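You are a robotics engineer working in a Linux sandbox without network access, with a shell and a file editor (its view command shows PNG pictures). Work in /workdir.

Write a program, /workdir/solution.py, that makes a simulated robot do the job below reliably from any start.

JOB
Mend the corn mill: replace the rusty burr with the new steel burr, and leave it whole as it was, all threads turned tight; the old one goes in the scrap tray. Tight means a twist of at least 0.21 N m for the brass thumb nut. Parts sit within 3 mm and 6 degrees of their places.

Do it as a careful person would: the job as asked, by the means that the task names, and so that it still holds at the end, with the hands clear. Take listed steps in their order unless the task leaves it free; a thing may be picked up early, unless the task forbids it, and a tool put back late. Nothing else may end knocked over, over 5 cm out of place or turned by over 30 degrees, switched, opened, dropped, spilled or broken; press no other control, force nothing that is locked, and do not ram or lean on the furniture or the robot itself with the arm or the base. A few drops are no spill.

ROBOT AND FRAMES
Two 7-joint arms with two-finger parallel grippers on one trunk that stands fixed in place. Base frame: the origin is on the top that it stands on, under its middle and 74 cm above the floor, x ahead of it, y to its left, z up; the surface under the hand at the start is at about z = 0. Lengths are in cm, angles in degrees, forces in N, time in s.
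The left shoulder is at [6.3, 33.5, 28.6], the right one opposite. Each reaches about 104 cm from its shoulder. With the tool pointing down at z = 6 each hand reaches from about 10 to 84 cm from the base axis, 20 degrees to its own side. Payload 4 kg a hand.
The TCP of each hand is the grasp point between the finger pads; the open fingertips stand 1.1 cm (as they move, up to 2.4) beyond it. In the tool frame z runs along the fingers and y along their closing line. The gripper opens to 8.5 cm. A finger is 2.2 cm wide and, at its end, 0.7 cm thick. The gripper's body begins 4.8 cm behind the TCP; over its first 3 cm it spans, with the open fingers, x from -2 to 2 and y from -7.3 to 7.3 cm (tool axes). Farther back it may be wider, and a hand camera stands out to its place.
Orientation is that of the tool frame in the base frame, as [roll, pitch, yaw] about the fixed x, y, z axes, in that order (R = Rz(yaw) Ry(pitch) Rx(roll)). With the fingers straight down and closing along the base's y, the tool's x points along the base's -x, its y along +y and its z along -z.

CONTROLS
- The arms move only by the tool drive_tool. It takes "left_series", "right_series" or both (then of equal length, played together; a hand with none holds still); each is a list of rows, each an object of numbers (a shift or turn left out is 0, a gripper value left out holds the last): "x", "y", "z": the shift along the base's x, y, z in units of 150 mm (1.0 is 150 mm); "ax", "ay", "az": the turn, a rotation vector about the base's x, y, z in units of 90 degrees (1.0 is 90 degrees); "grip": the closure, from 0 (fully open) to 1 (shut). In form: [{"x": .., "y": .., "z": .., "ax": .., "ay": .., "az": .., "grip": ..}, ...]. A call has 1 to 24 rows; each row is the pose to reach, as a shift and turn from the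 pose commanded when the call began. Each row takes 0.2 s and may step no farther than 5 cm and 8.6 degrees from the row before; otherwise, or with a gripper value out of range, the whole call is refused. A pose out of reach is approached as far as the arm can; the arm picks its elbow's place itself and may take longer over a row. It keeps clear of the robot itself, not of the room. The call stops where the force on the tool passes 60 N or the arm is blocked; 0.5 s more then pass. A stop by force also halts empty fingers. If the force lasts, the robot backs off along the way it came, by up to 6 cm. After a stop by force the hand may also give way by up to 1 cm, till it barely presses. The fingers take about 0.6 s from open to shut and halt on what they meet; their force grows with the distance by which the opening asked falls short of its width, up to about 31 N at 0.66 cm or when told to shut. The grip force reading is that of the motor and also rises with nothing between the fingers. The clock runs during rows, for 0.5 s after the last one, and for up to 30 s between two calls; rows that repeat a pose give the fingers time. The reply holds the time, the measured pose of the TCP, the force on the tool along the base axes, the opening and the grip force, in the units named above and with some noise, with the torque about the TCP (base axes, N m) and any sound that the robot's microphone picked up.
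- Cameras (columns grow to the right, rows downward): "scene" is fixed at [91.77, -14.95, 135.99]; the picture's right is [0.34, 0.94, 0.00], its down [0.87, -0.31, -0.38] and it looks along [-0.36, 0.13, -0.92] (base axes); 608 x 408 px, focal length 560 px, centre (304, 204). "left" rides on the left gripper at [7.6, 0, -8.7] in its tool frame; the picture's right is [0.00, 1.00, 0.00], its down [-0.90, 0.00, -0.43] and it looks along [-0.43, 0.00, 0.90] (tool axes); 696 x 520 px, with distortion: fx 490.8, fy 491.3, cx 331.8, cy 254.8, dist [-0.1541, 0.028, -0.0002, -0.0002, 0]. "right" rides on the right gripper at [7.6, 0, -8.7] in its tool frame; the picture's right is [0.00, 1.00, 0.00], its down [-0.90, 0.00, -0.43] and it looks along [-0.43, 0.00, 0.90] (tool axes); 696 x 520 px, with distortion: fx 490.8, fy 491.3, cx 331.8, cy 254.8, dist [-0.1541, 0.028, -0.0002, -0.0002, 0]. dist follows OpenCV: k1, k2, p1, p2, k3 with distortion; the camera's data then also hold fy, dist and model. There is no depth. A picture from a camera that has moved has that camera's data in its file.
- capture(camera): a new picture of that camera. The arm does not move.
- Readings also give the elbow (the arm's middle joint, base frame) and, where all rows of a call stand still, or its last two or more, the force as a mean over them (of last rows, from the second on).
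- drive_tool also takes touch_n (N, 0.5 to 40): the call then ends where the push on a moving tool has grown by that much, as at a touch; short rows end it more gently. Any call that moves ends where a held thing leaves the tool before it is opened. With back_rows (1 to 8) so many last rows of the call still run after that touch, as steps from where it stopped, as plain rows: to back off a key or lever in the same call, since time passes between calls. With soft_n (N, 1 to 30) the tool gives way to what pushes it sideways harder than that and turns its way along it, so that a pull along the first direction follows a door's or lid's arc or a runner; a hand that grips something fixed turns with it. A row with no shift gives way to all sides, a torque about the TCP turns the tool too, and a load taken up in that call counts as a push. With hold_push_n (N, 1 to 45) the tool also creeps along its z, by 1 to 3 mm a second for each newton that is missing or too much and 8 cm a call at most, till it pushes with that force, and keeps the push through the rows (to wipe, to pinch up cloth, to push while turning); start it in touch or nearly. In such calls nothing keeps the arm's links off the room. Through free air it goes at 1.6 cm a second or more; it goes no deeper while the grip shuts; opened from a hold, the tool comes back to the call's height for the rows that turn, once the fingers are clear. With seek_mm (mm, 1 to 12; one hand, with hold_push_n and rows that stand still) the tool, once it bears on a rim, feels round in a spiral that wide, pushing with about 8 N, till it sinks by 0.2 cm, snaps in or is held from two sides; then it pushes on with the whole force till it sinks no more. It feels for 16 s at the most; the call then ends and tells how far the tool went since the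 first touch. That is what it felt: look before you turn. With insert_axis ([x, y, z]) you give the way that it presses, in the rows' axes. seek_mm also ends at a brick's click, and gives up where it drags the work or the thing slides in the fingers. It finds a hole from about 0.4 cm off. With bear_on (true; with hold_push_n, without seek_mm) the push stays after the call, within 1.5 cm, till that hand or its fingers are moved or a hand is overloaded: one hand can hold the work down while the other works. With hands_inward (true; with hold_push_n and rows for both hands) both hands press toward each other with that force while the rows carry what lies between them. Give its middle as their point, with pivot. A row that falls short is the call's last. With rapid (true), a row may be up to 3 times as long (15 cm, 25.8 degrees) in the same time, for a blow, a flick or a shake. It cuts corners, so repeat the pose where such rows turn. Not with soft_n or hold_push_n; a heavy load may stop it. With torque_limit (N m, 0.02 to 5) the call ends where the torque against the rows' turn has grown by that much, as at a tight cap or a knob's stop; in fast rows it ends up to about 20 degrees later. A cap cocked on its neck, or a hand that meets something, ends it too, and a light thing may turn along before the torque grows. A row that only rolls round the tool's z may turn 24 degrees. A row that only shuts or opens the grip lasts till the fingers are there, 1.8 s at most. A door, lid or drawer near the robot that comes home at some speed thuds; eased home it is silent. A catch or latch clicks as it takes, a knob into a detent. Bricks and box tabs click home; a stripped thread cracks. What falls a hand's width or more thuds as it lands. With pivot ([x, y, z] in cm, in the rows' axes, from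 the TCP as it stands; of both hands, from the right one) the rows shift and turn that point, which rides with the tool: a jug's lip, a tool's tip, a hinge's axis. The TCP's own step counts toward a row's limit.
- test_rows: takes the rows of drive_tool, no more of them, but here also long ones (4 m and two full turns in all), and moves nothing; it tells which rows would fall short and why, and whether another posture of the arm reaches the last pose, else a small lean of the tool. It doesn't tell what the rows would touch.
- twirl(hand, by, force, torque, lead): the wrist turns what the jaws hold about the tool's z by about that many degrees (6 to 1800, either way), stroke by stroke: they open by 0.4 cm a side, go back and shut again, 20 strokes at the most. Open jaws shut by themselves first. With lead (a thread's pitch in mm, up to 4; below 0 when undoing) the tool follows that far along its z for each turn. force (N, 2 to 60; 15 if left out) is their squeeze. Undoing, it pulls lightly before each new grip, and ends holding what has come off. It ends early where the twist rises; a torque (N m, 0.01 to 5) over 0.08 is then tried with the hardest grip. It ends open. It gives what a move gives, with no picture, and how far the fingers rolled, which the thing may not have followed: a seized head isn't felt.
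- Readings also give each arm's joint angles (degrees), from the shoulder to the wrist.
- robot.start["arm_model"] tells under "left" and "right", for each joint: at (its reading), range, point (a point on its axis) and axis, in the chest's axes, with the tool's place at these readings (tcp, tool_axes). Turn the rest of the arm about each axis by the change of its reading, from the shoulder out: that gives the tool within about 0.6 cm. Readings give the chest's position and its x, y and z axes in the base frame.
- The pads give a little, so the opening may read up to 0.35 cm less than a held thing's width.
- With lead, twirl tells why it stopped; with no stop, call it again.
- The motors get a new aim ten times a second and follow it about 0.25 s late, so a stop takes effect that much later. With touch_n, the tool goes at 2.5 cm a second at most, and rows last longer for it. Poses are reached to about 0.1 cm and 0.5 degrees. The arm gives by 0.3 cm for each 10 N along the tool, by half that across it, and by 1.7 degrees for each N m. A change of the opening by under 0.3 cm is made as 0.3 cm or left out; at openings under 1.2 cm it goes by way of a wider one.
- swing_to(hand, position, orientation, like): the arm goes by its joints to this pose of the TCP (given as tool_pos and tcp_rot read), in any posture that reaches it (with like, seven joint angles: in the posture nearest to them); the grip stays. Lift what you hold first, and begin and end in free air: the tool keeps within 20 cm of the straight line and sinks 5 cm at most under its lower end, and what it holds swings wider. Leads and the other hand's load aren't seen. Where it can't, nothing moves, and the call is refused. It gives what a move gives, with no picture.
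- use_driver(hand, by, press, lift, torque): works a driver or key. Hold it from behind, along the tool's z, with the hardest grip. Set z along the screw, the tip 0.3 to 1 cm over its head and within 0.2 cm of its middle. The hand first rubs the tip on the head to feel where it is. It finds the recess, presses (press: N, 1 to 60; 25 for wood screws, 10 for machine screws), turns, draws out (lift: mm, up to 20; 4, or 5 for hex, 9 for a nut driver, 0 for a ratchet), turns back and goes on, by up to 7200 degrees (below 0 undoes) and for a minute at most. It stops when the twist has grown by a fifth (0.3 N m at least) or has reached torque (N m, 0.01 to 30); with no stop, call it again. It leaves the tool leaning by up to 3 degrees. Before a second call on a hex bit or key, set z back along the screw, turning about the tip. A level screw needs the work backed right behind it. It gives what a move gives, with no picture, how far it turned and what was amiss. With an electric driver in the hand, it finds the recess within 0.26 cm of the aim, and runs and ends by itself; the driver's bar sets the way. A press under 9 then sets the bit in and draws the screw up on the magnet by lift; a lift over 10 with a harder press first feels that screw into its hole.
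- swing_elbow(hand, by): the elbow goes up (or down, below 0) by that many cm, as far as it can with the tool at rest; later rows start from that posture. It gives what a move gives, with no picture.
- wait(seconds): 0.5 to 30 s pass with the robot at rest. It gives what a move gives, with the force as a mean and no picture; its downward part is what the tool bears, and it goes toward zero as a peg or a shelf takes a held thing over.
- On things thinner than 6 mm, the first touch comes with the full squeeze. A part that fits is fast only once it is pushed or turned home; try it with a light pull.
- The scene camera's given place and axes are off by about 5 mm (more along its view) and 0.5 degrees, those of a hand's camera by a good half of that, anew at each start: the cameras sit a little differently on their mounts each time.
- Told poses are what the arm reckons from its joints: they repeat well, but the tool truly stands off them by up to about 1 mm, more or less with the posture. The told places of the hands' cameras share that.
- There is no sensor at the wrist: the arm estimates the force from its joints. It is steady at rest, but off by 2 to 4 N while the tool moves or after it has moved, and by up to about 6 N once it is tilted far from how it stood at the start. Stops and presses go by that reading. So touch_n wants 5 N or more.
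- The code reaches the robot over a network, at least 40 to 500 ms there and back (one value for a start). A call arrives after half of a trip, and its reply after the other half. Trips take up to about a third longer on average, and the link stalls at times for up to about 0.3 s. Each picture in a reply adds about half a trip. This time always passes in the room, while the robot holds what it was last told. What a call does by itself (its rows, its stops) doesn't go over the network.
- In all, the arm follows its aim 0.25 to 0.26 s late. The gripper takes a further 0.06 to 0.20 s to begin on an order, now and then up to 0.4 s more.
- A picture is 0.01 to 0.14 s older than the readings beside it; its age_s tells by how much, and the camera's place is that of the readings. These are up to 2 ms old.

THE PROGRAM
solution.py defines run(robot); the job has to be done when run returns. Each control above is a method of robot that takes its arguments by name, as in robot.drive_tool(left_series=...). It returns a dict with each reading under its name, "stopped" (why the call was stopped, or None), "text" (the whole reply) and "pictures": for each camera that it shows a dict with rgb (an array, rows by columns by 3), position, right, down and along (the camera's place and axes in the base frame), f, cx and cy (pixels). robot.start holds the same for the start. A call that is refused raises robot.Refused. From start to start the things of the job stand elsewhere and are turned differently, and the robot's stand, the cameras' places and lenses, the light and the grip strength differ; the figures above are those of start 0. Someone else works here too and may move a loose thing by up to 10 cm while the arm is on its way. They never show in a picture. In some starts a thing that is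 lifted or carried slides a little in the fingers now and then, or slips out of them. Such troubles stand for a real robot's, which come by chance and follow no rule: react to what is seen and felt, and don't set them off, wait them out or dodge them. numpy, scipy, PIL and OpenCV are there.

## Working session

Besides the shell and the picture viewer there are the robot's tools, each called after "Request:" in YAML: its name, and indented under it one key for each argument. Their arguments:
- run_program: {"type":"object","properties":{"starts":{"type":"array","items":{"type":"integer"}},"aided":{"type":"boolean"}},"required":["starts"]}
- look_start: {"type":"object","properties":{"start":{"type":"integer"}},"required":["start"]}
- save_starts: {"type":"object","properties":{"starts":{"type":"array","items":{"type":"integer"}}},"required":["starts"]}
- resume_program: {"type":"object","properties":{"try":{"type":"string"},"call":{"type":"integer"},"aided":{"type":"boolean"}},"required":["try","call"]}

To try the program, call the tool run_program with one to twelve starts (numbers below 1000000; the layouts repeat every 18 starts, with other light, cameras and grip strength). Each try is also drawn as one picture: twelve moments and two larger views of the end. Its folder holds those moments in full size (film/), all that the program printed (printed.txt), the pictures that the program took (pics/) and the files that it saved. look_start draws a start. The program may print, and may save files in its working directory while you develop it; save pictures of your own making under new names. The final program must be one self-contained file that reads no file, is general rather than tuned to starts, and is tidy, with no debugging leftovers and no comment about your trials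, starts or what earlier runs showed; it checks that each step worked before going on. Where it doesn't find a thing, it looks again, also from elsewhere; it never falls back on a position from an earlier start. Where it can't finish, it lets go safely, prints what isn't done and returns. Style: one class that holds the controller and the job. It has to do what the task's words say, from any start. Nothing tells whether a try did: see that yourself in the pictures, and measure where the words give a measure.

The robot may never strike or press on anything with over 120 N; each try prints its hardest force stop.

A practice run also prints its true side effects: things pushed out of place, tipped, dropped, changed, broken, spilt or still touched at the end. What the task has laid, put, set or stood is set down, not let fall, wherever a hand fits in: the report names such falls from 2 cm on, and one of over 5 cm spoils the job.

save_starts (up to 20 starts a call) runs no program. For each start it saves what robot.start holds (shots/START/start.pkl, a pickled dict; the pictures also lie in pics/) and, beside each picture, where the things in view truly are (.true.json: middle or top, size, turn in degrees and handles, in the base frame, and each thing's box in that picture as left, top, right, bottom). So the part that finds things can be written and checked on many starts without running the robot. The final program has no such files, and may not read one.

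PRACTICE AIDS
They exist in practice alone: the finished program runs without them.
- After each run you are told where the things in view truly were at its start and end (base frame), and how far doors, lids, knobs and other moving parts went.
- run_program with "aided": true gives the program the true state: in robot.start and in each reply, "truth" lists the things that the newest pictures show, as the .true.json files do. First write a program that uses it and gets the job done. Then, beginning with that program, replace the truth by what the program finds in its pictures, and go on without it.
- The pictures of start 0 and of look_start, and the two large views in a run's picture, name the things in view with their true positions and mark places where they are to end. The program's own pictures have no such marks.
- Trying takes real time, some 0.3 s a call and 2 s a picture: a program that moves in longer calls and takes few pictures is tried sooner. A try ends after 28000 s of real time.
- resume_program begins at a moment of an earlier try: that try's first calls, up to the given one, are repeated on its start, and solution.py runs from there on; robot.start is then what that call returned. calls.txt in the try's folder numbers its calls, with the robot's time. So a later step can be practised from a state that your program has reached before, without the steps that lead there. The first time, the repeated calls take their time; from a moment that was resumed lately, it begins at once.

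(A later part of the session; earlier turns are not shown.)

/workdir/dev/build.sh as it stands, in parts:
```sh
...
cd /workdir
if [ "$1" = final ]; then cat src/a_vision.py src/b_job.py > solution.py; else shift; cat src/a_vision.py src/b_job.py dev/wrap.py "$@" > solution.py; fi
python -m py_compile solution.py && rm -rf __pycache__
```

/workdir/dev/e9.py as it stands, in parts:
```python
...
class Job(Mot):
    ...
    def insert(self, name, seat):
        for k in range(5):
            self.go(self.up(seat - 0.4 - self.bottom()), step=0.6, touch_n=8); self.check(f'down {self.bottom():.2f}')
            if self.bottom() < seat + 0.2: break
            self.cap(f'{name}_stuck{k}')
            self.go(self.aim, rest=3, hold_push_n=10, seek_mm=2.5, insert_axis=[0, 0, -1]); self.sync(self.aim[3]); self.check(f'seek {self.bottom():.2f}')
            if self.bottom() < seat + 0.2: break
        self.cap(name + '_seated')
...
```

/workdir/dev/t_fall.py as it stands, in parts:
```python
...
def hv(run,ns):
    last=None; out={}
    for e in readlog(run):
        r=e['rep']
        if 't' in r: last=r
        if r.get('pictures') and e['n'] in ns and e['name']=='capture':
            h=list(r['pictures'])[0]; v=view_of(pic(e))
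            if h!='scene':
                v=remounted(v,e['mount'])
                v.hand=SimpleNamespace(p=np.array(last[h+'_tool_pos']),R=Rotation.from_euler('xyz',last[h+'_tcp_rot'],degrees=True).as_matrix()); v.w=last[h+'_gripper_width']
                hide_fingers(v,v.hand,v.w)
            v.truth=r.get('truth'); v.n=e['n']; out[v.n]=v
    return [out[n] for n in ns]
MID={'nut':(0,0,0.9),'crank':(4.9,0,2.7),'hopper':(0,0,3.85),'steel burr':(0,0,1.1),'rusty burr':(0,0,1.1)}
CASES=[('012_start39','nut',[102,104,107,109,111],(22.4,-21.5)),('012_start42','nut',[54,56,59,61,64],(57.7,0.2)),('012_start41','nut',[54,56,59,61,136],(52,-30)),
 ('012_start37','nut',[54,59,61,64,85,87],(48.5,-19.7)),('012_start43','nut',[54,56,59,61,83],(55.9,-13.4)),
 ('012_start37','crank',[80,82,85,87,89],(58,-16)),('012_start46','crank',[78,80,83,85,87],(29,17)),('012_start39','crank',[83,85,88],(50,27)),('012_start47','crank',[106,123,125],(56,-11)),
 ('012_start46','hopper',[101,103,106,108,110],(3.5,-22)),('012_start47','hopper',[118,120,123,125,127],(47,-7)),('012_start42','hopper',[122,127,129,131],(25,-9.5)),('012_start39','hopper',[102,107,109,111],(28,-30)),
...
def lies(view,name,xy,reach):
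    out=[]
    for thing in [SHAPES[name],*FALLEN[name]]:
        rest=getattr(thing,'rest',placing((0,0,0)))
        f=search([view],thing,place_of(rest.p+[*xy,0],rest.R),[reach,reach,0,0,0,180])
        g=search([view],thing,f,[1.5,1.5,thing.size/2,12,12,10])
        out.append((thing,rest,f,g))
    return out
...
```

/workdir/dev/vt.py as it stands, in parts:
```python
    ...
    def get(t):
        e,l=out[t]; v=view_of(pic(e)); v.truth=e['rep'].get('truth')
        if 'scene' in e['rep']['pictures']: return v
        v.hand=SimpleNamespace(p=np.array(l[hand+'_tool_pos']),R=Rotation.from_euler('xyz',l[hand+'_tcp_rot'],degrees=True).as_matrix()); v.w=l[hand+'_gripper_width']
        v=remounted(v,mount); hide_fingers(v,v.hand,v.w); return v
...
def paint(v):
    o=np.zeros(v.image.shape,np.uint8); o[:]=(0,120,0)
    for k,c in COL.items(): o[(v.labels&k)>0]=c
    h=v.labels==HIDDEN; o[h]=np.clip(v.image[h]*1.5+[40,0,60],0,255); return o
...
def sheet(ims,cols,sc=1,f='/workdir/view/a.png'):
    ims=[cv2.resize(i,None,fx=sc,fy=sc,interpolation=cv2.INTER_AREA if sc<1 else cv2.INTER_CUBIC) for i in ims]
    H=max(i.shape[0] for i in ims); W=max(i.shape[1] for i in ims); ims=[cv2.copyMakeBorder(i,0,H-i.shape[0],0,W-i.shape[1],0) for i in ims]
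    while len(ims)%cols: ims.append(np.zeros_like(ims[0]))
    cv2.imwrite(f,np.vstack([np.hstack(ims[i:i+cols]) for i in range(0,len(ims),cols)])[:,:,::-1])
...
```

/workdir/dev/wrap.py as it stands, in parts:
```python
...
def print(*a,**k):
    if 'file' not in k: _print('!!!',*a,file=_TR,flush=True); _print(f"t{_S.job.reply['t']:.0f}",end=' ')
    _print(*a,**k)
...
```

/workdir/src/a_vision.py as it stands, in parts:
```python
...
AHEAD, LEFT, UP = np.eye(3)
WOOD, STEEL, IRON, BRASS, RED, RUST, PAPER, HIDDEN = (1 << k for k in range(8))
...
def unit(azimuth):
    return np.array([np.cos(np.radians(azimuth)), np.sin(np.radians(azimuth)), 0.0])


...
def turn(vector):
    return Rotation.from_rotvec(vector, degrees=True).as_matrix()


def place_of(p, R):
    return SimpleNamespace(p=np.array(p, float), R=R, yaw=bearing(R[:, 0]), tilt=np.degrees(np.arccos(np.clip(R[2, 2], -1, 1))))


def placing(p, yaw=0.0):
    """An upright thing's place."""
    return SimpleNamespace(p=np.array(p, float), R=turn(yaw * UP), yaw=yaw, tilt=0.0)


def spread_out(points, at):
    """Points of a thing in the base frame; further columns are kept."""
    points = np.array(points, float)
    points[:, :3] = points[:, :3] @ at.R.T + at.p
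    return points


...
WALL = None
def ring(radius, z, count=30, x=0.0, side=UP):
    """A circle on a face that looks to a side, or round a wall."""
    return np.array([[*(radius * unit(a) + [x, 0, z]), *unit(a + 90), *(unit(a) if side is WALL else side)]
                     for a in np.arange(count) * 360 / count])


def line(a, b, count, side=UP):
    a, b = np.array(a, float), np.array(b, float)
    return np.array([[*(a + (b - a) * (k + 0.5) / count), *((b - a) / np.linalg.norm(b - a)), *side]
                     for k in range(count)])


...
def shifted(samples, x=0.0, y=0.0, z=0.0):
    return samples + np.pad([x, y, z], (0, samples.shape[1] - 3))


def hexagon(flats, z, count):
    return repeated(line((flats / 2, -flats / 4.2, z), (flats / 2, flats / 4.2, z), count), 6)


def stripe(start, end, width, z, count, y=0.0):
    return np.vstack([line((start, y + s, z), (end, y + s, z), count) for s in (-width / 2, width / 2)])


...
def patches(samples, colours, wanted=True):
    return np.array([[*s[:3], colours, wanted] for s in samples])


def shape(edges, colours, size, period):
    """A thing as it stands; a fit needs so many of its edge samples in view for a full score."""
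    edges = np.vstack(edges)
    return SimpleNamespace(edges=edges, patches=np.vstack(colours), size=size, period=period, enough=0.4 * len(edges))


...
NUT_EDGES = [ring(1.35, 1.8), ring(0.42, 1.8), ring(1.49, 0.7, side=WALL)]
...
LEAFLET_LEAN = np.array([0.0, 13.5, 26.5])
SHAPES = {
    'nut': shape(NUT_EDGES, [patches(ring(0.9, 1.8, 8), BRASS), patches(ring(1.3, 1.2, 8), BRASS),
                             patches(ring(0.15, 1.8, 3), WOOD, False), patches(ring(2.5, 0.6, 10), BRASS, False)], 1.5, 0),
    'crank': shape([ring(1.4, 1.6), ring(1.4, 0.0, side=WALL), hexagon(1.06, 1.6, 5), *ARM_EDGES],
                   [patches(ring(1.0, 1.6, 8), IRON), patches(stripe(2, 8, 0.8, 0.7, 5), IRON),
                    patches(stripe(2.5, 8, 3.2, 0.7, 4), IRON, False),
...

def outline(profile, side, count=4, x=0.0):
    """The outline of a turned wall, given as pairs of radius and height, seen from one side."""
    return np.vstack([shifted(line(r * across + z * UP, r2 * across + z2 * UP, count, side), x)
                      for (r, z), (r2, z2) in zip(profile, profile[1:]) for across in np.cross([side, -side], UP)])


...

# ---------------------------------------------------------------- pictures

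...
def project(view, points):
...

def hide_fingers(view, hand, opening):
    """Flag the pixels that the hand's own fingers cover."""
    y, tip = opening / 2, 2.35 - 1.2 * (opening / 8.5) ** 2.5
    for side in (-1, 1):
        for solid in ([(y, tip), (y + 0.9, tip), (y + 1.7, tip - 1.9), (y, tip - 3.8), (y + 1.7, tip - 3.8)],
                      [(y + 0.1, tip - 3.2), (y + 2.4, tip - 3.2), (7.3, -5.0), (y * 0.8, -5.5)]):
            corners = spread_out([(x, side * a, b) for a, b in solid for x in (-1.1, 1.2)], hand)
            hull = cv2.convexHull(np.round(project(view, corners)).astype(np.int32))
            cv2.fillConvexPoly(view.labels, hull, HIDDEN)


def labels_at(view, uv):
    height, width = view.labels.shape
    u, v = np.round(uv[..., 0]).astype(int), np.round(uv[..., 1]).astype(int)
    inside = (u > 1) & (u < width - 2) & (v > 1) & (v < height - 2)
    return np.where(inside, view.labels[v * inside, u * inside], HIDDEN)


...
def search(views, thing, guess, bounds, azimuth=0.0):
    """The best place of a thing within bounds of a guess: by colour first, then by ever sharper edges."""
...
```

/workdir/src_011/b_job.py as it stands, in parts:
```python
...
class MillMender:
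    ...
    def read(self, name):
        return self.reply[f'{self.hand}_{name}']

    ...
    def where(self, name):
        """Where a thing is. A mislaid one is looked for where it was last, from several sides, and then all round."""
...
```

View /workdir/view/a.png

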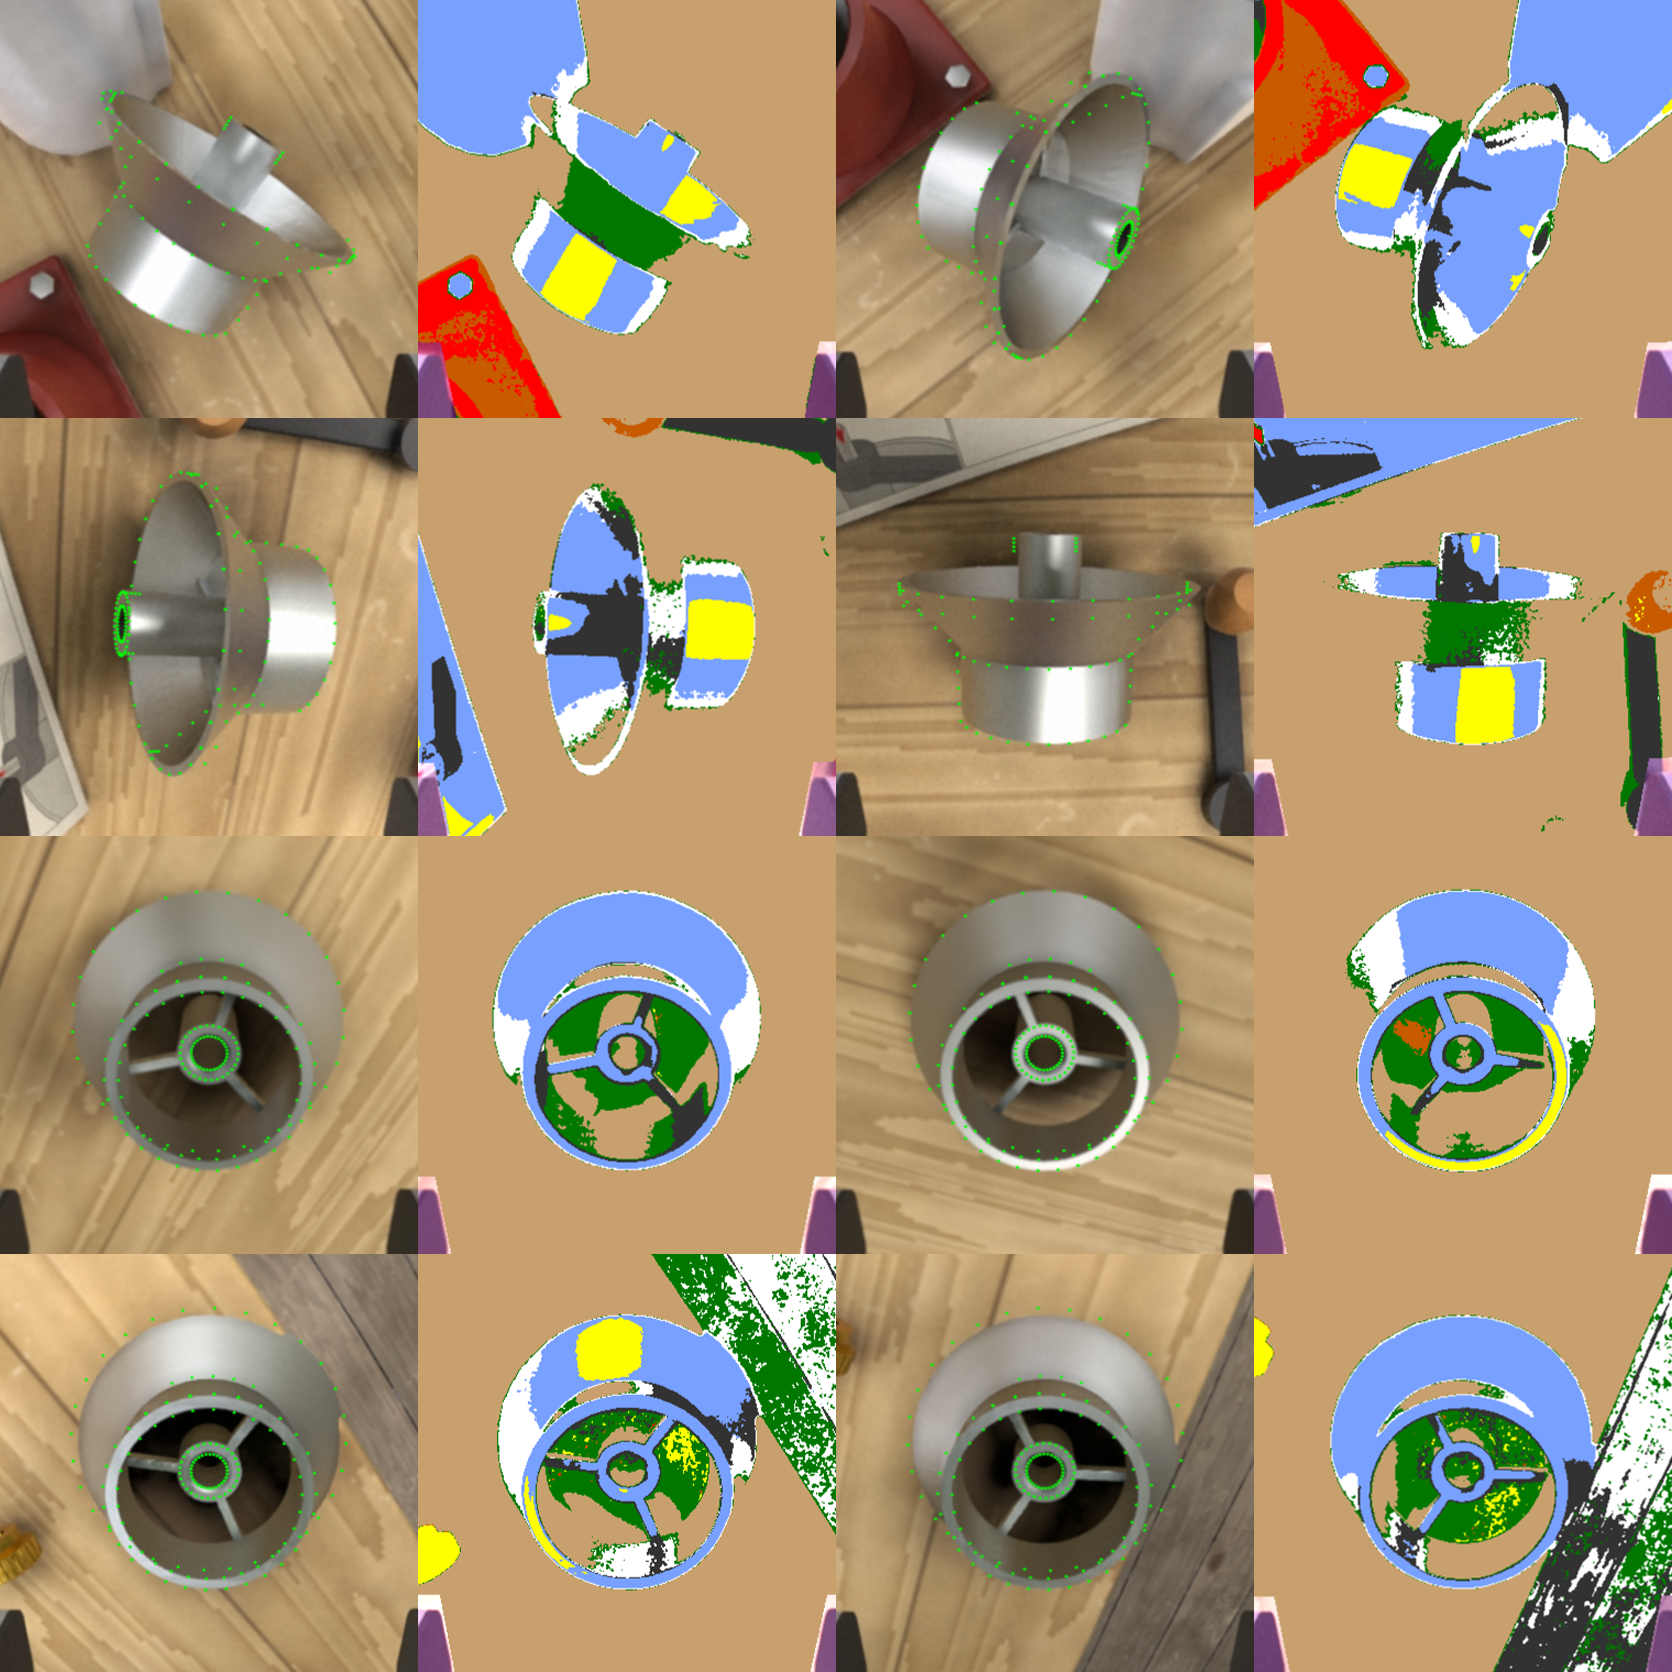

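```bash
cd /workdir; python - <<'E'
s=open('src/a_vision.py').read()
a=s.index('def outline(profile'); b=s.index('# ---------------------------------------------------------------- pictures')
s=s[:a]+'''def outline(profile, side, count, x=0.0):
    """The outline of a turned wall, given as pairs of radius and height, seen from one side."""
    return np.vstack([shifted(line(r * across + z * UP, r2 * across + z2 * UP, count, side), x)
                      for (r, z), (r2, z2) in zip(profile, profile[1:]) for across in np.cross([side, -side], UP)])


def turned(profile, count):
    """The edges of a turned wall that has tipped ahead."""
    return np.vstack([outline(profile, -AHEAD, count), *(ring(r, z, side=WALL) for r, z in profile)])


def underside(*circles):
    return np.vstack([ring(r, z, side=-UP) for r, z in circles])


def fallen(tilt, height, edges, colours, size, period=360):
    """A thing that has fallen over by a tilt (a rotation vector), which leaves its origin at a height."""
    edges, R = np.vstack(edges), turn(tilt)
    points = edges[:, :3] @ R.T
    round_it = np.array([points[np.argmax(points @ unit(a))] + 1.3 * unit(a) for a in range(0, 360, 30)]) @ R
    thing = shape([edges], [*colours, patches(round_it, colours[0][0, 3], False)], size, period)
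    thing.enough, thing.rest = 0.7 * (edges[:, 6:] @ R[2] > 0.15).sum(), place_of(height * UP, R)
    return thing


def lying_crank(side):
    knob = outline([(0.8, 0.8), (1.25, 2.2), (1.4, 3.6), (0.91, 5.24)], side * LEFT, 4, x=10)
    hub = [ring(1.4, 1.6), underside((1.4, 0)), ring(1.4, 0, side=WALL), ring(1.4, 1.6, side=WALL)]
    arm = [line((1.8, 0.77 * side, z), (8.5, 0.77 * side, z), 14, side * LEFT) for z in (0, 0.73)]
    colours = [patches(stripe(2, 9, 0.8, 0.36, 6), IRON), patches(ring(1.0, 0.8, 8), IRON),
               patches(ring(0.6, 3.5, 6, x=10), WOOD | RUST)]
    return fallen(82 * side * AHEAD, 1.3, [knob, *hub, *arm], colours, 6.0)


def lying_burr(colour):
    return fallen(90 * LEFT, 2.8, [turned([(2.8, 0), (2.8, 2.2)], 6), SHAPES['steel burr'].edges, underside((2.8, 0))],
                  [patches(ring(2.1, 1.1, 12), colour)], 2.8)


NUT_COLOURS = [patches(ring(1.15, 1.2, 8), BRASS), patches(ring(0.7, 0.3, 6), BRASS)]
FALLEN = {
    'nut': [fallen(90 * LEFT, 1.5, [turned([(1.0, 0), (1.0, 0.5), (1.5, 0.75), (1.5, 1.7)], 3), *NUT_EDGES[:2],
                                    underside((0.42, 0), (1.0, 0))], NUT_COLOURS, 1.5),
            fallen(180 * LEFT, 1.8, [underside((0.42, 0), (1.0, 0), (1.5, 0.75))], NUT_COLOURS, 1.5, 0)],
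    'crank': [lying_crank(1), lying_crank(-1)],
    'hopper': [fallen(67 * LEFT, 3.45, [turned([(3.78, 0), (3.78, 3.0), (6.2, 5.6)], 6), ring(5.82, 5.9), ring(1.3, 7.7),
                                        ring(0.74, 7.7), outline([(1.3, 6.5), (1.3, 7.7)], -AHEAD, 5)],
                      [patches(stripe(-3.2, -2.4, w, z, 1), STEEL | IRON) for w in (1.5, 4.5) for z in (0.7, 2.0)]
                      + [patches(stripe(-1, 3, w, 6.2, 2), STEEL | IRON) for w in (1, 5)], 4.0),
               fallen(180 * LEFT, 7.0, [underside((3.78, 0), (3.36, 0), (1.3, 2.8), (0.76, 2.8), (6.2, 5.6))],
                      [patches(ring(r, z, 12), STEEL | IRON) for r, z in ((3.57, 0), (1.03, 2.8), (5.4, 4.8))], 8.0, 0)],
    'steel burr': [lying_burr(STEEL | IRON),
                   fallen(180 * LEFT, 2.2, [ring(2.8, 0, 48, side=-UP), hexagon(1.68, 0, 6) * np.repeat([1, -1], [8, 1])],
                          [patches(ring(r, 0, 12), STEEL) for r in (1.4, 2.25)], 2.8, 60)],
    'rusty burr': [lying_burr(RUST)],
}


'''+s[b:]
s=s.replace('''def hide_fingers(view, hand, opening):
    """Flag the pixels that the hand's own fingers cover."""
''','''def hide(view, points):
    """Flag the pixels that a convex body covers."""
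    points = points[(points - view.p) @ view.R[:, 2] > 0.5 * np.linalg.norm(points - view.p, axis=1)]
    if len(points):
        cv2.fillConvexPoly(view.labels, cv2.convexHull(np.round(project(view, points)).astype(np.int32)), HIDDEN)


def hide_fingers(view, hand, opening):
''')
s=s.replace('''            corners = spread_out([(x, side * a, b) for a, b in solid for x in (-1.1, 1.2)], hand)
            hull = cv2.convexHull(np.round(project(view, corners)).astype(np.int32))
            cv2.fillConvexPoly(view.labels, hull, HIDDEN)
''','''            hide(view, spread_out([(x, side * a, b) for a, b in solid for x in (-1.1, 1.2)], hand))
''')
open('src/a_vision.py','w').write(s)
E
cd dev; python - <<'E'
import sys; sys.path.insert(0,'/workdir/src')
from a_vision import *
cam=np.array([7.6,0,-8.7]); al=np.array([-0.43,0,0.9])
for o in (1.6,4,8.5):
    y,tip=o/2,2.35-1.2*(o/8.5)**2.5
    P=np.array([(x,a,b) for a,b in [(y, tip), (y + 0.9, tip), (y + 1.7, tip - 1.9), (y, tip - 3.8), (y + 1.7, tip - 3.8),(y + 0.1, tip - 3.2), (y + 2.4, tip - 3.2), (7.3, -5.0), (y * 0.8, -5.5)] for x in(-1.1,1.2)])-cam
    print(((P@al)/np.linalg.norm(P,axis=1)).min())
E
python - <<'E'
s=open('t_fall.py').read()
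s=s.replace("v.truth=r.get('truth');","""v.truth=r.get('truth')
            if LF.get(run) is not None: hide(v,spread_out([(x,0,0)+k*LEAFLET_LEAN for x in np.linspace(-21,21,15) for k in np.linspace(0.06,1,10)],LF[run]))
           """)
s=s.replace("""    last=None; out={}
""","""    last=None; out={}; LF={}
    for l in open(f'/workdir/runs/{run}/trace.txt'):
        if 'fit leaflet' in l and ' NO' not in l: w=l.replace('[',' ').replace(']',' ').split(); LF[run]=placing([float(x) for x in w[2:5]],float(w[6]))
""")
s=s.replace("g=search([view],thing,f,[1.5,1.5,thing.size/2,12,12,10])","g=search([view],thing,f,[1.5,1.5,thing.size/4,20,20,10])")
open('t_fall.py','w').write(s)
E
(python t_fall.py crank > /tmp/n.txt 2>&1; python t_fall.py burr >> /tmp/n.txt 2>&1 ) &  python t_fall.py hopper > /tmp/h.txt 2>&1; wait; cat /tmp/n.txt /tmp/h.txt | cut -c1-200 | sed 's/array//'
```

```text
0.5854033575035834
0.5854033575035834
0.5854033575035834
start37 80 crank 0: 0.48 0.83 > 0.55 0.82 | 82: 0.40 0.75 > 0.38 0.78 | 82: 0.48 0.86 > 0.34 0.69 => 82 (78, ([18.3, -2.6, -0. ])) 1s
start37 82 crank 0: 0.11 0.59 > 0.10 0.64 | 82: 0.49 0.77 > 0.50 0.69 | 82: 0.72 1.00 > 0.71 1.00 => 82 (78, ([-0., -0., -0.])) 1s
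start37 85 crank 0: 0.23 1.00 > 0.24 1.00 | 82: 0.21 0.90 > 0.38 0.85 | 82: 0.58 0.96 > 0.77 1.00 => 78 (78, ([ 0.1, -0.1, -0. ])) 1s
start37 87 crank 0: 0.30 0.36 > 0.47 0.09 | 82: 0.24 1.00 > 0.43 0.76 | 82: 0.69 1.00 > 0.80 1.00 => 77 (78, ([ 0. , -0.1,  0.1])) 1s
start37 89 crank 0: 0.23 0.95 > 0.27 0.95 | 82: 0.29 0.69 > 0.33 0.81 | 82: 0.56 0.96 > 0.75 1.00 => 78 (78, ([ 0. , -0.1, -0.1])) 1s
start46 78 crank 0: 0.27 0.93 > 0.39 0.50 | 82: 0.40 0.86 > 0.35 0.94 | 82: 0.13 0.42 > 0.18 0.54 => 82 (90, ([-7.5, -5.3,  0.3])) 1s
start46 80 crank 0: 0.16 0.45 > 0.16 0.57 | 82: 0.33 0.79 > 0.30 0.75 | 82: 0.40 0.94 > 0.40 0.94 => 82 (90, ([-0.3, -2.1,  0.3])) 1s
start46 83 crank 0: 0.28 0.74 > 0.19 0.74 | 82: 0.28 1.00 > 0.24 0.96 | 82: 0.36 0.85 > 0.39 0.90 => 82 (90, ([-17.5,  -3.8,   0.3])) 2s
start46 85 crank 0: 0.21 0.58 > 0.20 0.67 | 82: 0.26 0.87 > 0.21 0.92 | 82: 0.32 0.95 > 0.34 1.00 => 82 (90, ([-15.4, -16. ,   0.3])) 2s
start46 87 crank 0: 0.21 0.80 > 0.20 0.75 | 82: 0.34 1.00 > 0.28 1.00 | 82: 0.49 1.00 > 0.71 1.00 => 88 (90, ([ 0.1,  0.1, -0.7])) 1s
start39 83 crank 0: 0.15 0.59 > 0.20 0.68 | 82: 0.28 1.00 > 0.28 1.00 | 82: 0.61 1.00 > 0.63 1.00 => 82 (78, ([-0.1,  0.2, -0. ])) 2s
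start39 85 crank 0: 0.18 0.64 > 0.23 0.86 | 82: 0.28 1.00 > 0.28 1.00 | 82: 0.56 1.00 > 0.61 1.00 => 82 (78, ([-0.1,  0.2, -0. ])) 2s
start39 88 crank 0: 0.17 0.82 > 0.16 0.82 | 82: 0.24 1.00 > 0.32 1.00 | 82: 0.51 1.00 > 0.71 1.00 => 78 (78, ([-0.1,  0. , -0.7])) 2s
Traceback (most recent call last):
  File "/workdir/dev/t_fall.py", line 42, in <module>
    for v in hv(run,ns):
             ~~^^^^^^^^
  File "/workdir/dev/t_fall.py", line 19, in hv
    return [out[n] for n in ns]
            ~~~^^^
KeyError: 106
start37 127 rusty burr 0: 0.53 1.00 > 0.53 1.00 | 90: 0.16 0.94 > 0.22 0.78 => 0 (180, ([-0.1, -0. ,  0. ])) 1s
start37 132 rusty burr 0: 0.51 1.00 > 0.50 1.00 | 90: 0.14 0.94 > 0.15 0.86 => 0 (180, ([-0.,  0.,  0.])) 1s
start37 134 rusty burr 0: 0.54 0.94 > 0.54 0.94 | 90: 0.19 1.00 > 0.23 1.00 => 0 (180, ([-0., -0.,  0.])) 1s
start37 151 steel burr 0: 0.97 1.00 > 0.97 1.00 | 90: 0.33 0.94 > 0.24 0.86 | 180: 0.90 1.00 > 0.94 1.00 => 0 (0, ([ 0. , -0.1, -0. ])) 1s
start37 153 steel burr 0: 0.89 0.83 > 0.90 0.83 | 90: 0.34 1.00 > 0.49 0.90 | 180: 0.52 0.83 > 0.52 0.83 => 0 (0, ([-0., -0.,  0.])) 1s
start37 156 steel burr 0: 0.93 1.00 > 0.93 1.00 | 90: 0.20 0.94 > 0.18 0.92 | 180: 0.91 1.00 > 0.90 1.00 => 0 (0, ([ 0., -0.,  0.])) 1s
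start37 158 steel burr 0: 0.99 1.00 > 0.99 1.00 | 90: 0.29 0.74 > 0.25 0.70 | 180: 0.99 1.00 > 0.99 1.00 => 0 (0, ([ 0., -0.,  0.])) 1s
start46 101 hopper 0: 0.07 0.65 > 0.09 0.65 | 67: 0.48 0.77 > 0.50 0.77 | 180: 0.18 0.44 > 0.23 0.47 => 67 (67, ([ 0.1, -0.2, -0. ])) 2s
start46 103 hopper 0: 0.14 0.43 > 0.13 0.43 | 67: 0.14 1.00 > 0.14 1.00 | 180: 0.14 0.59 > 0.15 0.60 => 67 (67, ([ 0.6, -0.2, -0. ])) 2s
start46 106 hopper 0: 0.06 0.92 > 0.06 0.92 | 67: 0.13 1.00 > 0.14 1.00 | 180: 0.04 0.68 > 0.04 0.76 => 67 (67, ([  3.8, -11.8,  -0. ])) 2s
start46 108 hopper 0: 0.08 0.78 > 0.06 0.79 | 67: 0.52 0.77 > 0.57 0.77 | 180: 0.07 0.89 > 0.08 0.81 => 67 (67, ([ 0.1, -0.2, -0. ])) 2s
start46 110 hopper 0: 0.07 0.79 > 0.05 0.84 | 67: 0.13 0.90 > 0.15 0.80 | 180: 0.05 0.85 > 0.09 0.64 => 67 (67, ([  1.4, -12.8,  -0. ])) 2s
start47 118 hopper 0: 0.10 0.43 > 0.12 0.43 | 67: 0.07 0.62 > 0.07 0.62 | 180: 0.13 0.57 > 0.13 0.57 => 180 (69, ([-12.5,   3.9,  -1.8])) 2s
start47 120 hopper 0: 0.27 0.19 > 0.25 0.27 | 67: 0.27 0.69 > 0.33 0.62 | 180: 0.22 0.34 > 0.22 0.36 => 67 (69, ([-0.2,  0. ,  0.1])) 2s
start47 123 hopper 0: 0.05 0.52 > 0.08 0.50 | 67: 0.34 0.88 > 0.55 0.88 | 180: 0.16 0.45 > 0.25 0.50 => 69 (69, ([-0.1, -0. , -0.2])) 2s
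start47 125 hopper 0: 0.08 0.37 > 0.09 0.32 | 67: 0.10 0.89 > 0.10 0.90 | 180: 0.07 0.53 > 0.09 0.44 => 67 (69, ([-0.3,  4.7,  0.1])) 2s
start47 127 hopper 0: 0.07 0.32 > 0.08 0.28 | 67: 0.11 0.94 > 0.19 0.81 | 180: 0.10 0.45 > 0.11 0.66 => 67 (69, ([ 0.9, -0.3,  0.1])) 2s
start42 122 hopper 0: 0.14 0.57 > 0.18 0.50 | 67: 0.09 0.88 > 0.09 0.88 | 180: 0.15 0.64 > 0.11 0.72 => 67 (180, ([ 1.6, -3.8,  1.2])) 2s
start42 127 hopper 0: 0.23 0.39 > 0.25 0.50 | 67: 0.14 1.00 > 0.15 1.00 | 180: 0.36 0.89 > 0.68 0.89 => 179 (180, ([ 0. , -0. , -0.1])) 2s
start42 129 hopper 0: 0.05 0.57 > 0.04 0.57 | 67: 0.14 1.00 > 0.16 1.00 | 180: 0.32 0.75 > 0.67 0.78 => 179 (180, ([ 0. , -0. , -0.1])) 2s
start42 131 hopper 0: 0.16 0.50 > 0.22 0.46 | 67: 0.13 1.00 > 0.16 1.00 | 180: 0.38 0.86 > 0.72 0.89 => 179 (180, ([ 0. , -0. , -0.1])) 2s
start39 102 hopper 0: 0.13 0.65 > 0.19 0.67 | 67: 0.22 0.72 > 0.26 0.73 | 180: 0.39 0.77 > 0.58 0.67 => 178 (180, ([0.4, 0.5, 0.8])) 2s
start39 107 hopper 0: 0.26 0.43 > 0.20 0.50 | 67: 0.19 1.00 > 0.21 1.00 | 180: 0.32 0.53 > 0.71 0.81 => 180 (180, ([ 0. , -0. , -0.1])) 2s
start39 109 hopper 0: 0.28 0.54 > 0.22 0.57 | 67: 0.15 1.00 > 0.17 1.00 | 180: 0.31 0.53 > 0.69 0.86 => 179 (180, ([-0. , -0. , -0.1])) 2s
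start39 111 hopper 0: 0.25 0.36 > 0.26 0.32 | 67: 0.21 0.91 > 0.21 1.00 | 180: 0.33 0.53 > 0.68 0.78 => 180 (180, ([-0. , -0. , -0.1])) 2s
start38 124 hopper 0: 0.44 0.93 > 0.79 0.86 | 67: 0.09 0.70 > 0.09 0.88 | 180: 0.30 0.86 > 0.48 0.89 => 8 (9, ([-0.1, -0. , -0.1])) 2s
start38 126 hopper 0: 0.40 0.89 > 0.79 0.82 | 67: 0.14 0.88 > 0.14 0.88 | 180: 0.31 0.92 > 0.48 0.89 => 8 (9, ([-0. , -0.1, -0. ])) 2s
start38 129 hopper 0: 0.31 0.93 > 0.77 0.86 | 67: 0.09 0.81 > 0.14 0.76 | 180: 0.11 0.47 > 0.38 0.78 => 8 (9, ([-0.1, -0.1, -0. ])) 2s
start38 131 hopper 0: 0.31 0.93 > 0.79 0.89 | 67: 0.06 0.91 > 0.10 0.91 | 180: 0.14 0.49 > 0.35 0.81 => 9 (9, ([-0., -0.,  0.])) 2s
start37 103 hopper 0: 0.82 0.92 > 0.83 0.92 | 67: 0.30 0.55 > 0.37 0.64 | 180: 0.38 0.84 > 0.52 0.81 => 0 (0, ([-0. , -0.1,  0.1])) 2s
start37 105 hopper 0: 0.87 1.00 > 0.88 1.00 | 67: 0.13 0.76 > 0.18 0.47 | 180: 0.31 0.89 > 0.50 0.92 => 0 (0, ([ 0. , -0. ,  0.1])) 2s
start37 108 hopper 0: 0.87 1.00 > 0.88 1.00 | 67: 0.13 0.91 > 0.12 0.91 | 180: 0.15 0.48 > 0.46 0.83 => 0 (0, ([ 0. , -0. ,  0.1])) 2s
start37 110 hopper 0: 0.89 1.00 > 0.91 1.00 | 67: 0.05 0.91 > 0.17 0.73 | 180: 0.14 0.85 > 0.50 1.00 => 0 (0, ([0., 0., 0.])) 2s
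```

```bash
cd /workdir; python - <<'E'
s=open('src/a_vision.py').read()
s=s.replace('''def labels_at(view, uv):''','''def top_only(view, bodies):
    """The view with some bodies hidden, and all that lies beyond the top."""
    wood = cv2.morphologyEx(view.labels & WOOD, cv2.MORPH_OPEN, np.ones((11, 11), np.uint8))
    if wood.any():
        cv2.fillConvexPoly(wood, cv2.convexHull(cv2.findNonZero(wood)), WOOD)
    view = SimpleNamespace(**dict(vars(view), labels=np.where(wood, view.labels, HIDDEN).astype(np.uint8)))
    for points in bodies:
        hide(view, points)
    return view


def labels_at(view, uv):''')
open('src/a_vision.py','w').write(s)
s=open('dev/t_fall.py').read()
s=s.replace("""            if LF.get(run) is not None: hide(v,spread_out([(x,0,0)+k*LEAFLET_LEAN for x in np.linspace(-21,21,15) for k in np.linspace(0.06,1,10)],LF[run]))
""","""            B=[np.vstack([ring(5.5,z,12)[:,:3] for z in range(0,31,3)])]
            if LF.get(run) is not None: B+=[spread_out([(x,0,0)+k*LEAFLET_LEAN for x in np.linspace(-21,21,15) for k in np.linspace(0.06,1,10)],LF[run])]
            v=top_only(v,B)
""").replace("[106,123,125],(56,-11)","[105,123,125],(56,-11)").replace("[105,123","[123")
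open('dev/t_fall.py','w').write(s)
E
cd dev; python - <<'E'
from t_fall import *
ims=[]
for run,ns in(('012_start46',[78,83,101,103,106,110]),('012_start47',[118,120,125,127]),('012_start37',[80]),('012_start39',[104])):
    for v in hv(run,ns): ims+=[paint(v)]
sheet(ims,4,0.6)
E
(python t_fall.py crank > /tmp/n.txt 2>&1) &  python t_fall.py hopper > /tmp/h.txt 2>&1; wait; (cat /tmp/n.txt; head -12 /tmp/h.txt) | cut -c1-200 | sed 's/array//'
```

```text
start37 80 crank 0: 0.48 0.83 > 0.55 0.82 | 82: 0.40 0.75 > 0.38 0.78 | 82: 0.48 0.86 > 0.34 0.69 => 82 (78, ([18.3, -2.6, -0. ])) 2s
start37 82 crank 0: 0.11 0.59 > 0.10 0.64 | 82: 0.49 0.77 > 0.49 0.69 | 82: 0.72 1.00 > 0.71 1.00 => 82 (78, ([-0., -0., -0.])) 1s
start37 85 crank 0: 0.23 1.00 > 0.24 1.00 | 82: 0.20 0.90 > 0.39 0.81 | 82: 0.58 0.96 > 0.77 1.00 => 78 (78, ([ 0.1, -0.1, -0. ])) 2s
start37 87 crank 0: 0.27 0.36 > 0.31 0.18 | 82: 0.26 0.92 > 0.40 0.77 | 82: 0.69 1.00 > 0.80 1.00 => 77 (78, ([ 0. , -0.1,  0.1])) 2s
start37 89 crank 0: 0.23 0.95 > 0.27 0.95 | 82: 0.29 0.69 > 0.32 0.77 | 82: 0.57 0.96 > 0.74 1.00 => 78 (78, ([ 0. , -0.1, -0.1])) 2s
start46 78 crank 0: 0.27 0.93 > 0.39 0.50 | 82: 0.40 0.86 > 0.34 0.93 | 82: 0.14 0.38 > 0.16 0.65 => 82 (90, ([-7.5, -5.3,  0.3])) 2s
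start46 80 crank 0: 0.16 0.45 > 0.16 0.57 | 82: 0.34 0.79 > 0.32 0.54 | 82: 0.39 0.94 > 0.40 0.94 => 82 (90, ([-0.3, -2.2,  0.3])) 2s
start46 83 crank 0: 0.26 0.76 > 0.21 0.69 | 82: 0.27 1.00 > 0.24 0.96 | 82: 0.36 0.85 > 0.39 0.90 => 82 (90, ([-17.5,  -3.8,   0.3])) 2s
start46 85 crank 0: 0.21 0.64 > 0.15 0.73 | 82: 0.27 0.83 > 0.23 0.92 | 82: 0.32 0.95 > 0.34 1.00 => 82 (90, ([-15.4, -16. ,   0.3])) 2s
start46 87 crank 0: 0.21 0.79 > 0.18 0.79 | 82: 0.36 1.00 > 0.28 1.00 | 82: 0.49 1.00 > 0.71 1.00 => 87 (90, ([ 0.1,  0.1, -0.6])) 2s
start39 83 crank 0: 0.13 0.64 > 0.20 0.68 | 82: 0.28 1.00 > 0.28 1.00 | 82: 0.61 1.00 > 0.63 1.00 => 82 (78, ([-0.1,  0.2, -0. ])) 2s
start39 85 crank 0: 0.18 0.64 > 0.23 0.68 | 82: 0.27 1.00 > 0.28 1.00 | 82: 0.56 1.00 > 0.62 1.00 => 82 (78, ([-0.1,  0.2, -0. ])) 2s
start39 88 crank 0: 0.17 0.82 > 0.31 0.73 | 82: 0.24 1.00 > 0.30 0.96 | 82: 0.51 1.00 > 0.73 1.00 => 78 (78, ([ 0.1, -0. , -0.2])) 2s
start47 123 crank 0: 0.82 1.00 > 0.87 1.00 | 82: 0.23 0.89 > 0.24 0.94 | 82: 0.30 1.00 > 0.20 1.00 => 0 (0, ([-0.1, -0.1,  0. ])) 2s
start47 125 crank 0: 0.55 1.00 > 0.72 1.00 | 82: 0.34 0.65 > 0.26 0.82 | 82: 0.52 0.88 > 0.45 1.00 => 0 (0, ([ 0.2, -0.1, -0.5])) 2s
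start46 101 hopper 0: 0.08 0.59 > 0.08 0.59 | 67: 0.48 0.77 > 0.51 0.77 | 180: 0.17 0.46 > 0.15 0.68 => 67 (67, ([ 0.1, -0.2, -0. ])) 2s
start46 103 hopper 0: 0.14 0.43 > 0.14 0.43 | 67: 0.14 1.00 > 0.13 1.00 | 180: 0.15 0.56 > 0.07 0.69 => 67 (67, ([ 0.6, -0.2, -0. ])) 2s
start46 106 hopper 0: 0.06 0.92 > 0.06 0.92 | 67: 0.13 1.00 > 0.16 0.91 | 180: 0.04 0.81 > 0.04 0.91 => 67 (67, ([  3.8, -11.8,  -0. ])) 2s
start46 108 hopper 0: 0.08 0.78 > 0.06 0.79 | 67: 0.52 0.77 > 0.57 0.77 | 180: 0.06 0.89 > 0.06 0.87 => 67 (67, ([ 0.1, -0.2, -0. ])) 2s
start46 110 hopper 0: 0.05 0.79 > 0.04 0.87 | 67: 0.15 1.00 > 0.14 0.83 | 180: 0.07 0.91 > 0.07 1.00 => 67 (67, ([  3.4, -11.6,  -0. ])) 2s
start47 118 hopper 0: 0.10 0.43 > 0.12 0.43 | 67: 0.07 0.62 > 0.07 0.62 | 180: 0.13 0.57 > 0.13 0.57 => 180 (69, ([-12.5,   3.9,  -1.8])) 2s
start47 120 hopper 0: 0.27 0.19 > 0.25 0.27 | 67: 0.27 0.69 > 0.33 0.62 | 180: 0.22 0.34 > 0.22 0.36 => 67 (69, ([-0.2,  0. ,  0.1])) 2s
start47 123 hopper 0: 0.06 0.55 > 0.08 0.50 | 67: 0.34 0.88 > 0.55 0.88 | 180: 0.16 0.45 > 0.25 0.50 => 69 (69, ([-0.1, -0. , -0.2])) 2s
start47 125 hopper 0: 0.08 0.37 > 0.09 0.32 | 67: 0.10 0.89 > 0.10 0.90 | 180: 0.11 0.39 > 0.09 0.49 => 67 (69, ([-0.3,  4.7,  0.1])) 2s
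start47 127 hopper 0: 0.14 0.40 > 0.09 0.46 | 67: 0.11 0.94 > 0.19 0.81 | 180: 0.07 0.50 > 0.11 0.66 => 67 (69, ([ 0.9, -0.3,  0.1])) 2s
start42 122 hopper 0: 0.14 0.57 > 0.18 0.50 | 67: 0.09 0.88 > 0.09 0.88 | 180: 0.15 0.64 > 0.11 0.72 => 67 (180, ([ 1.6, -3.8,  1.2])) 2s
start42 127 hopper 0: 0.22 0.39 > 0.24 0.50 | 67: 0.13 1.00 > 0.15 1.00 | 180: 0.36 0.89 > 0.68 0.89 => 179 (180, ([ 0. , -0. , -0.1])) 2s
```

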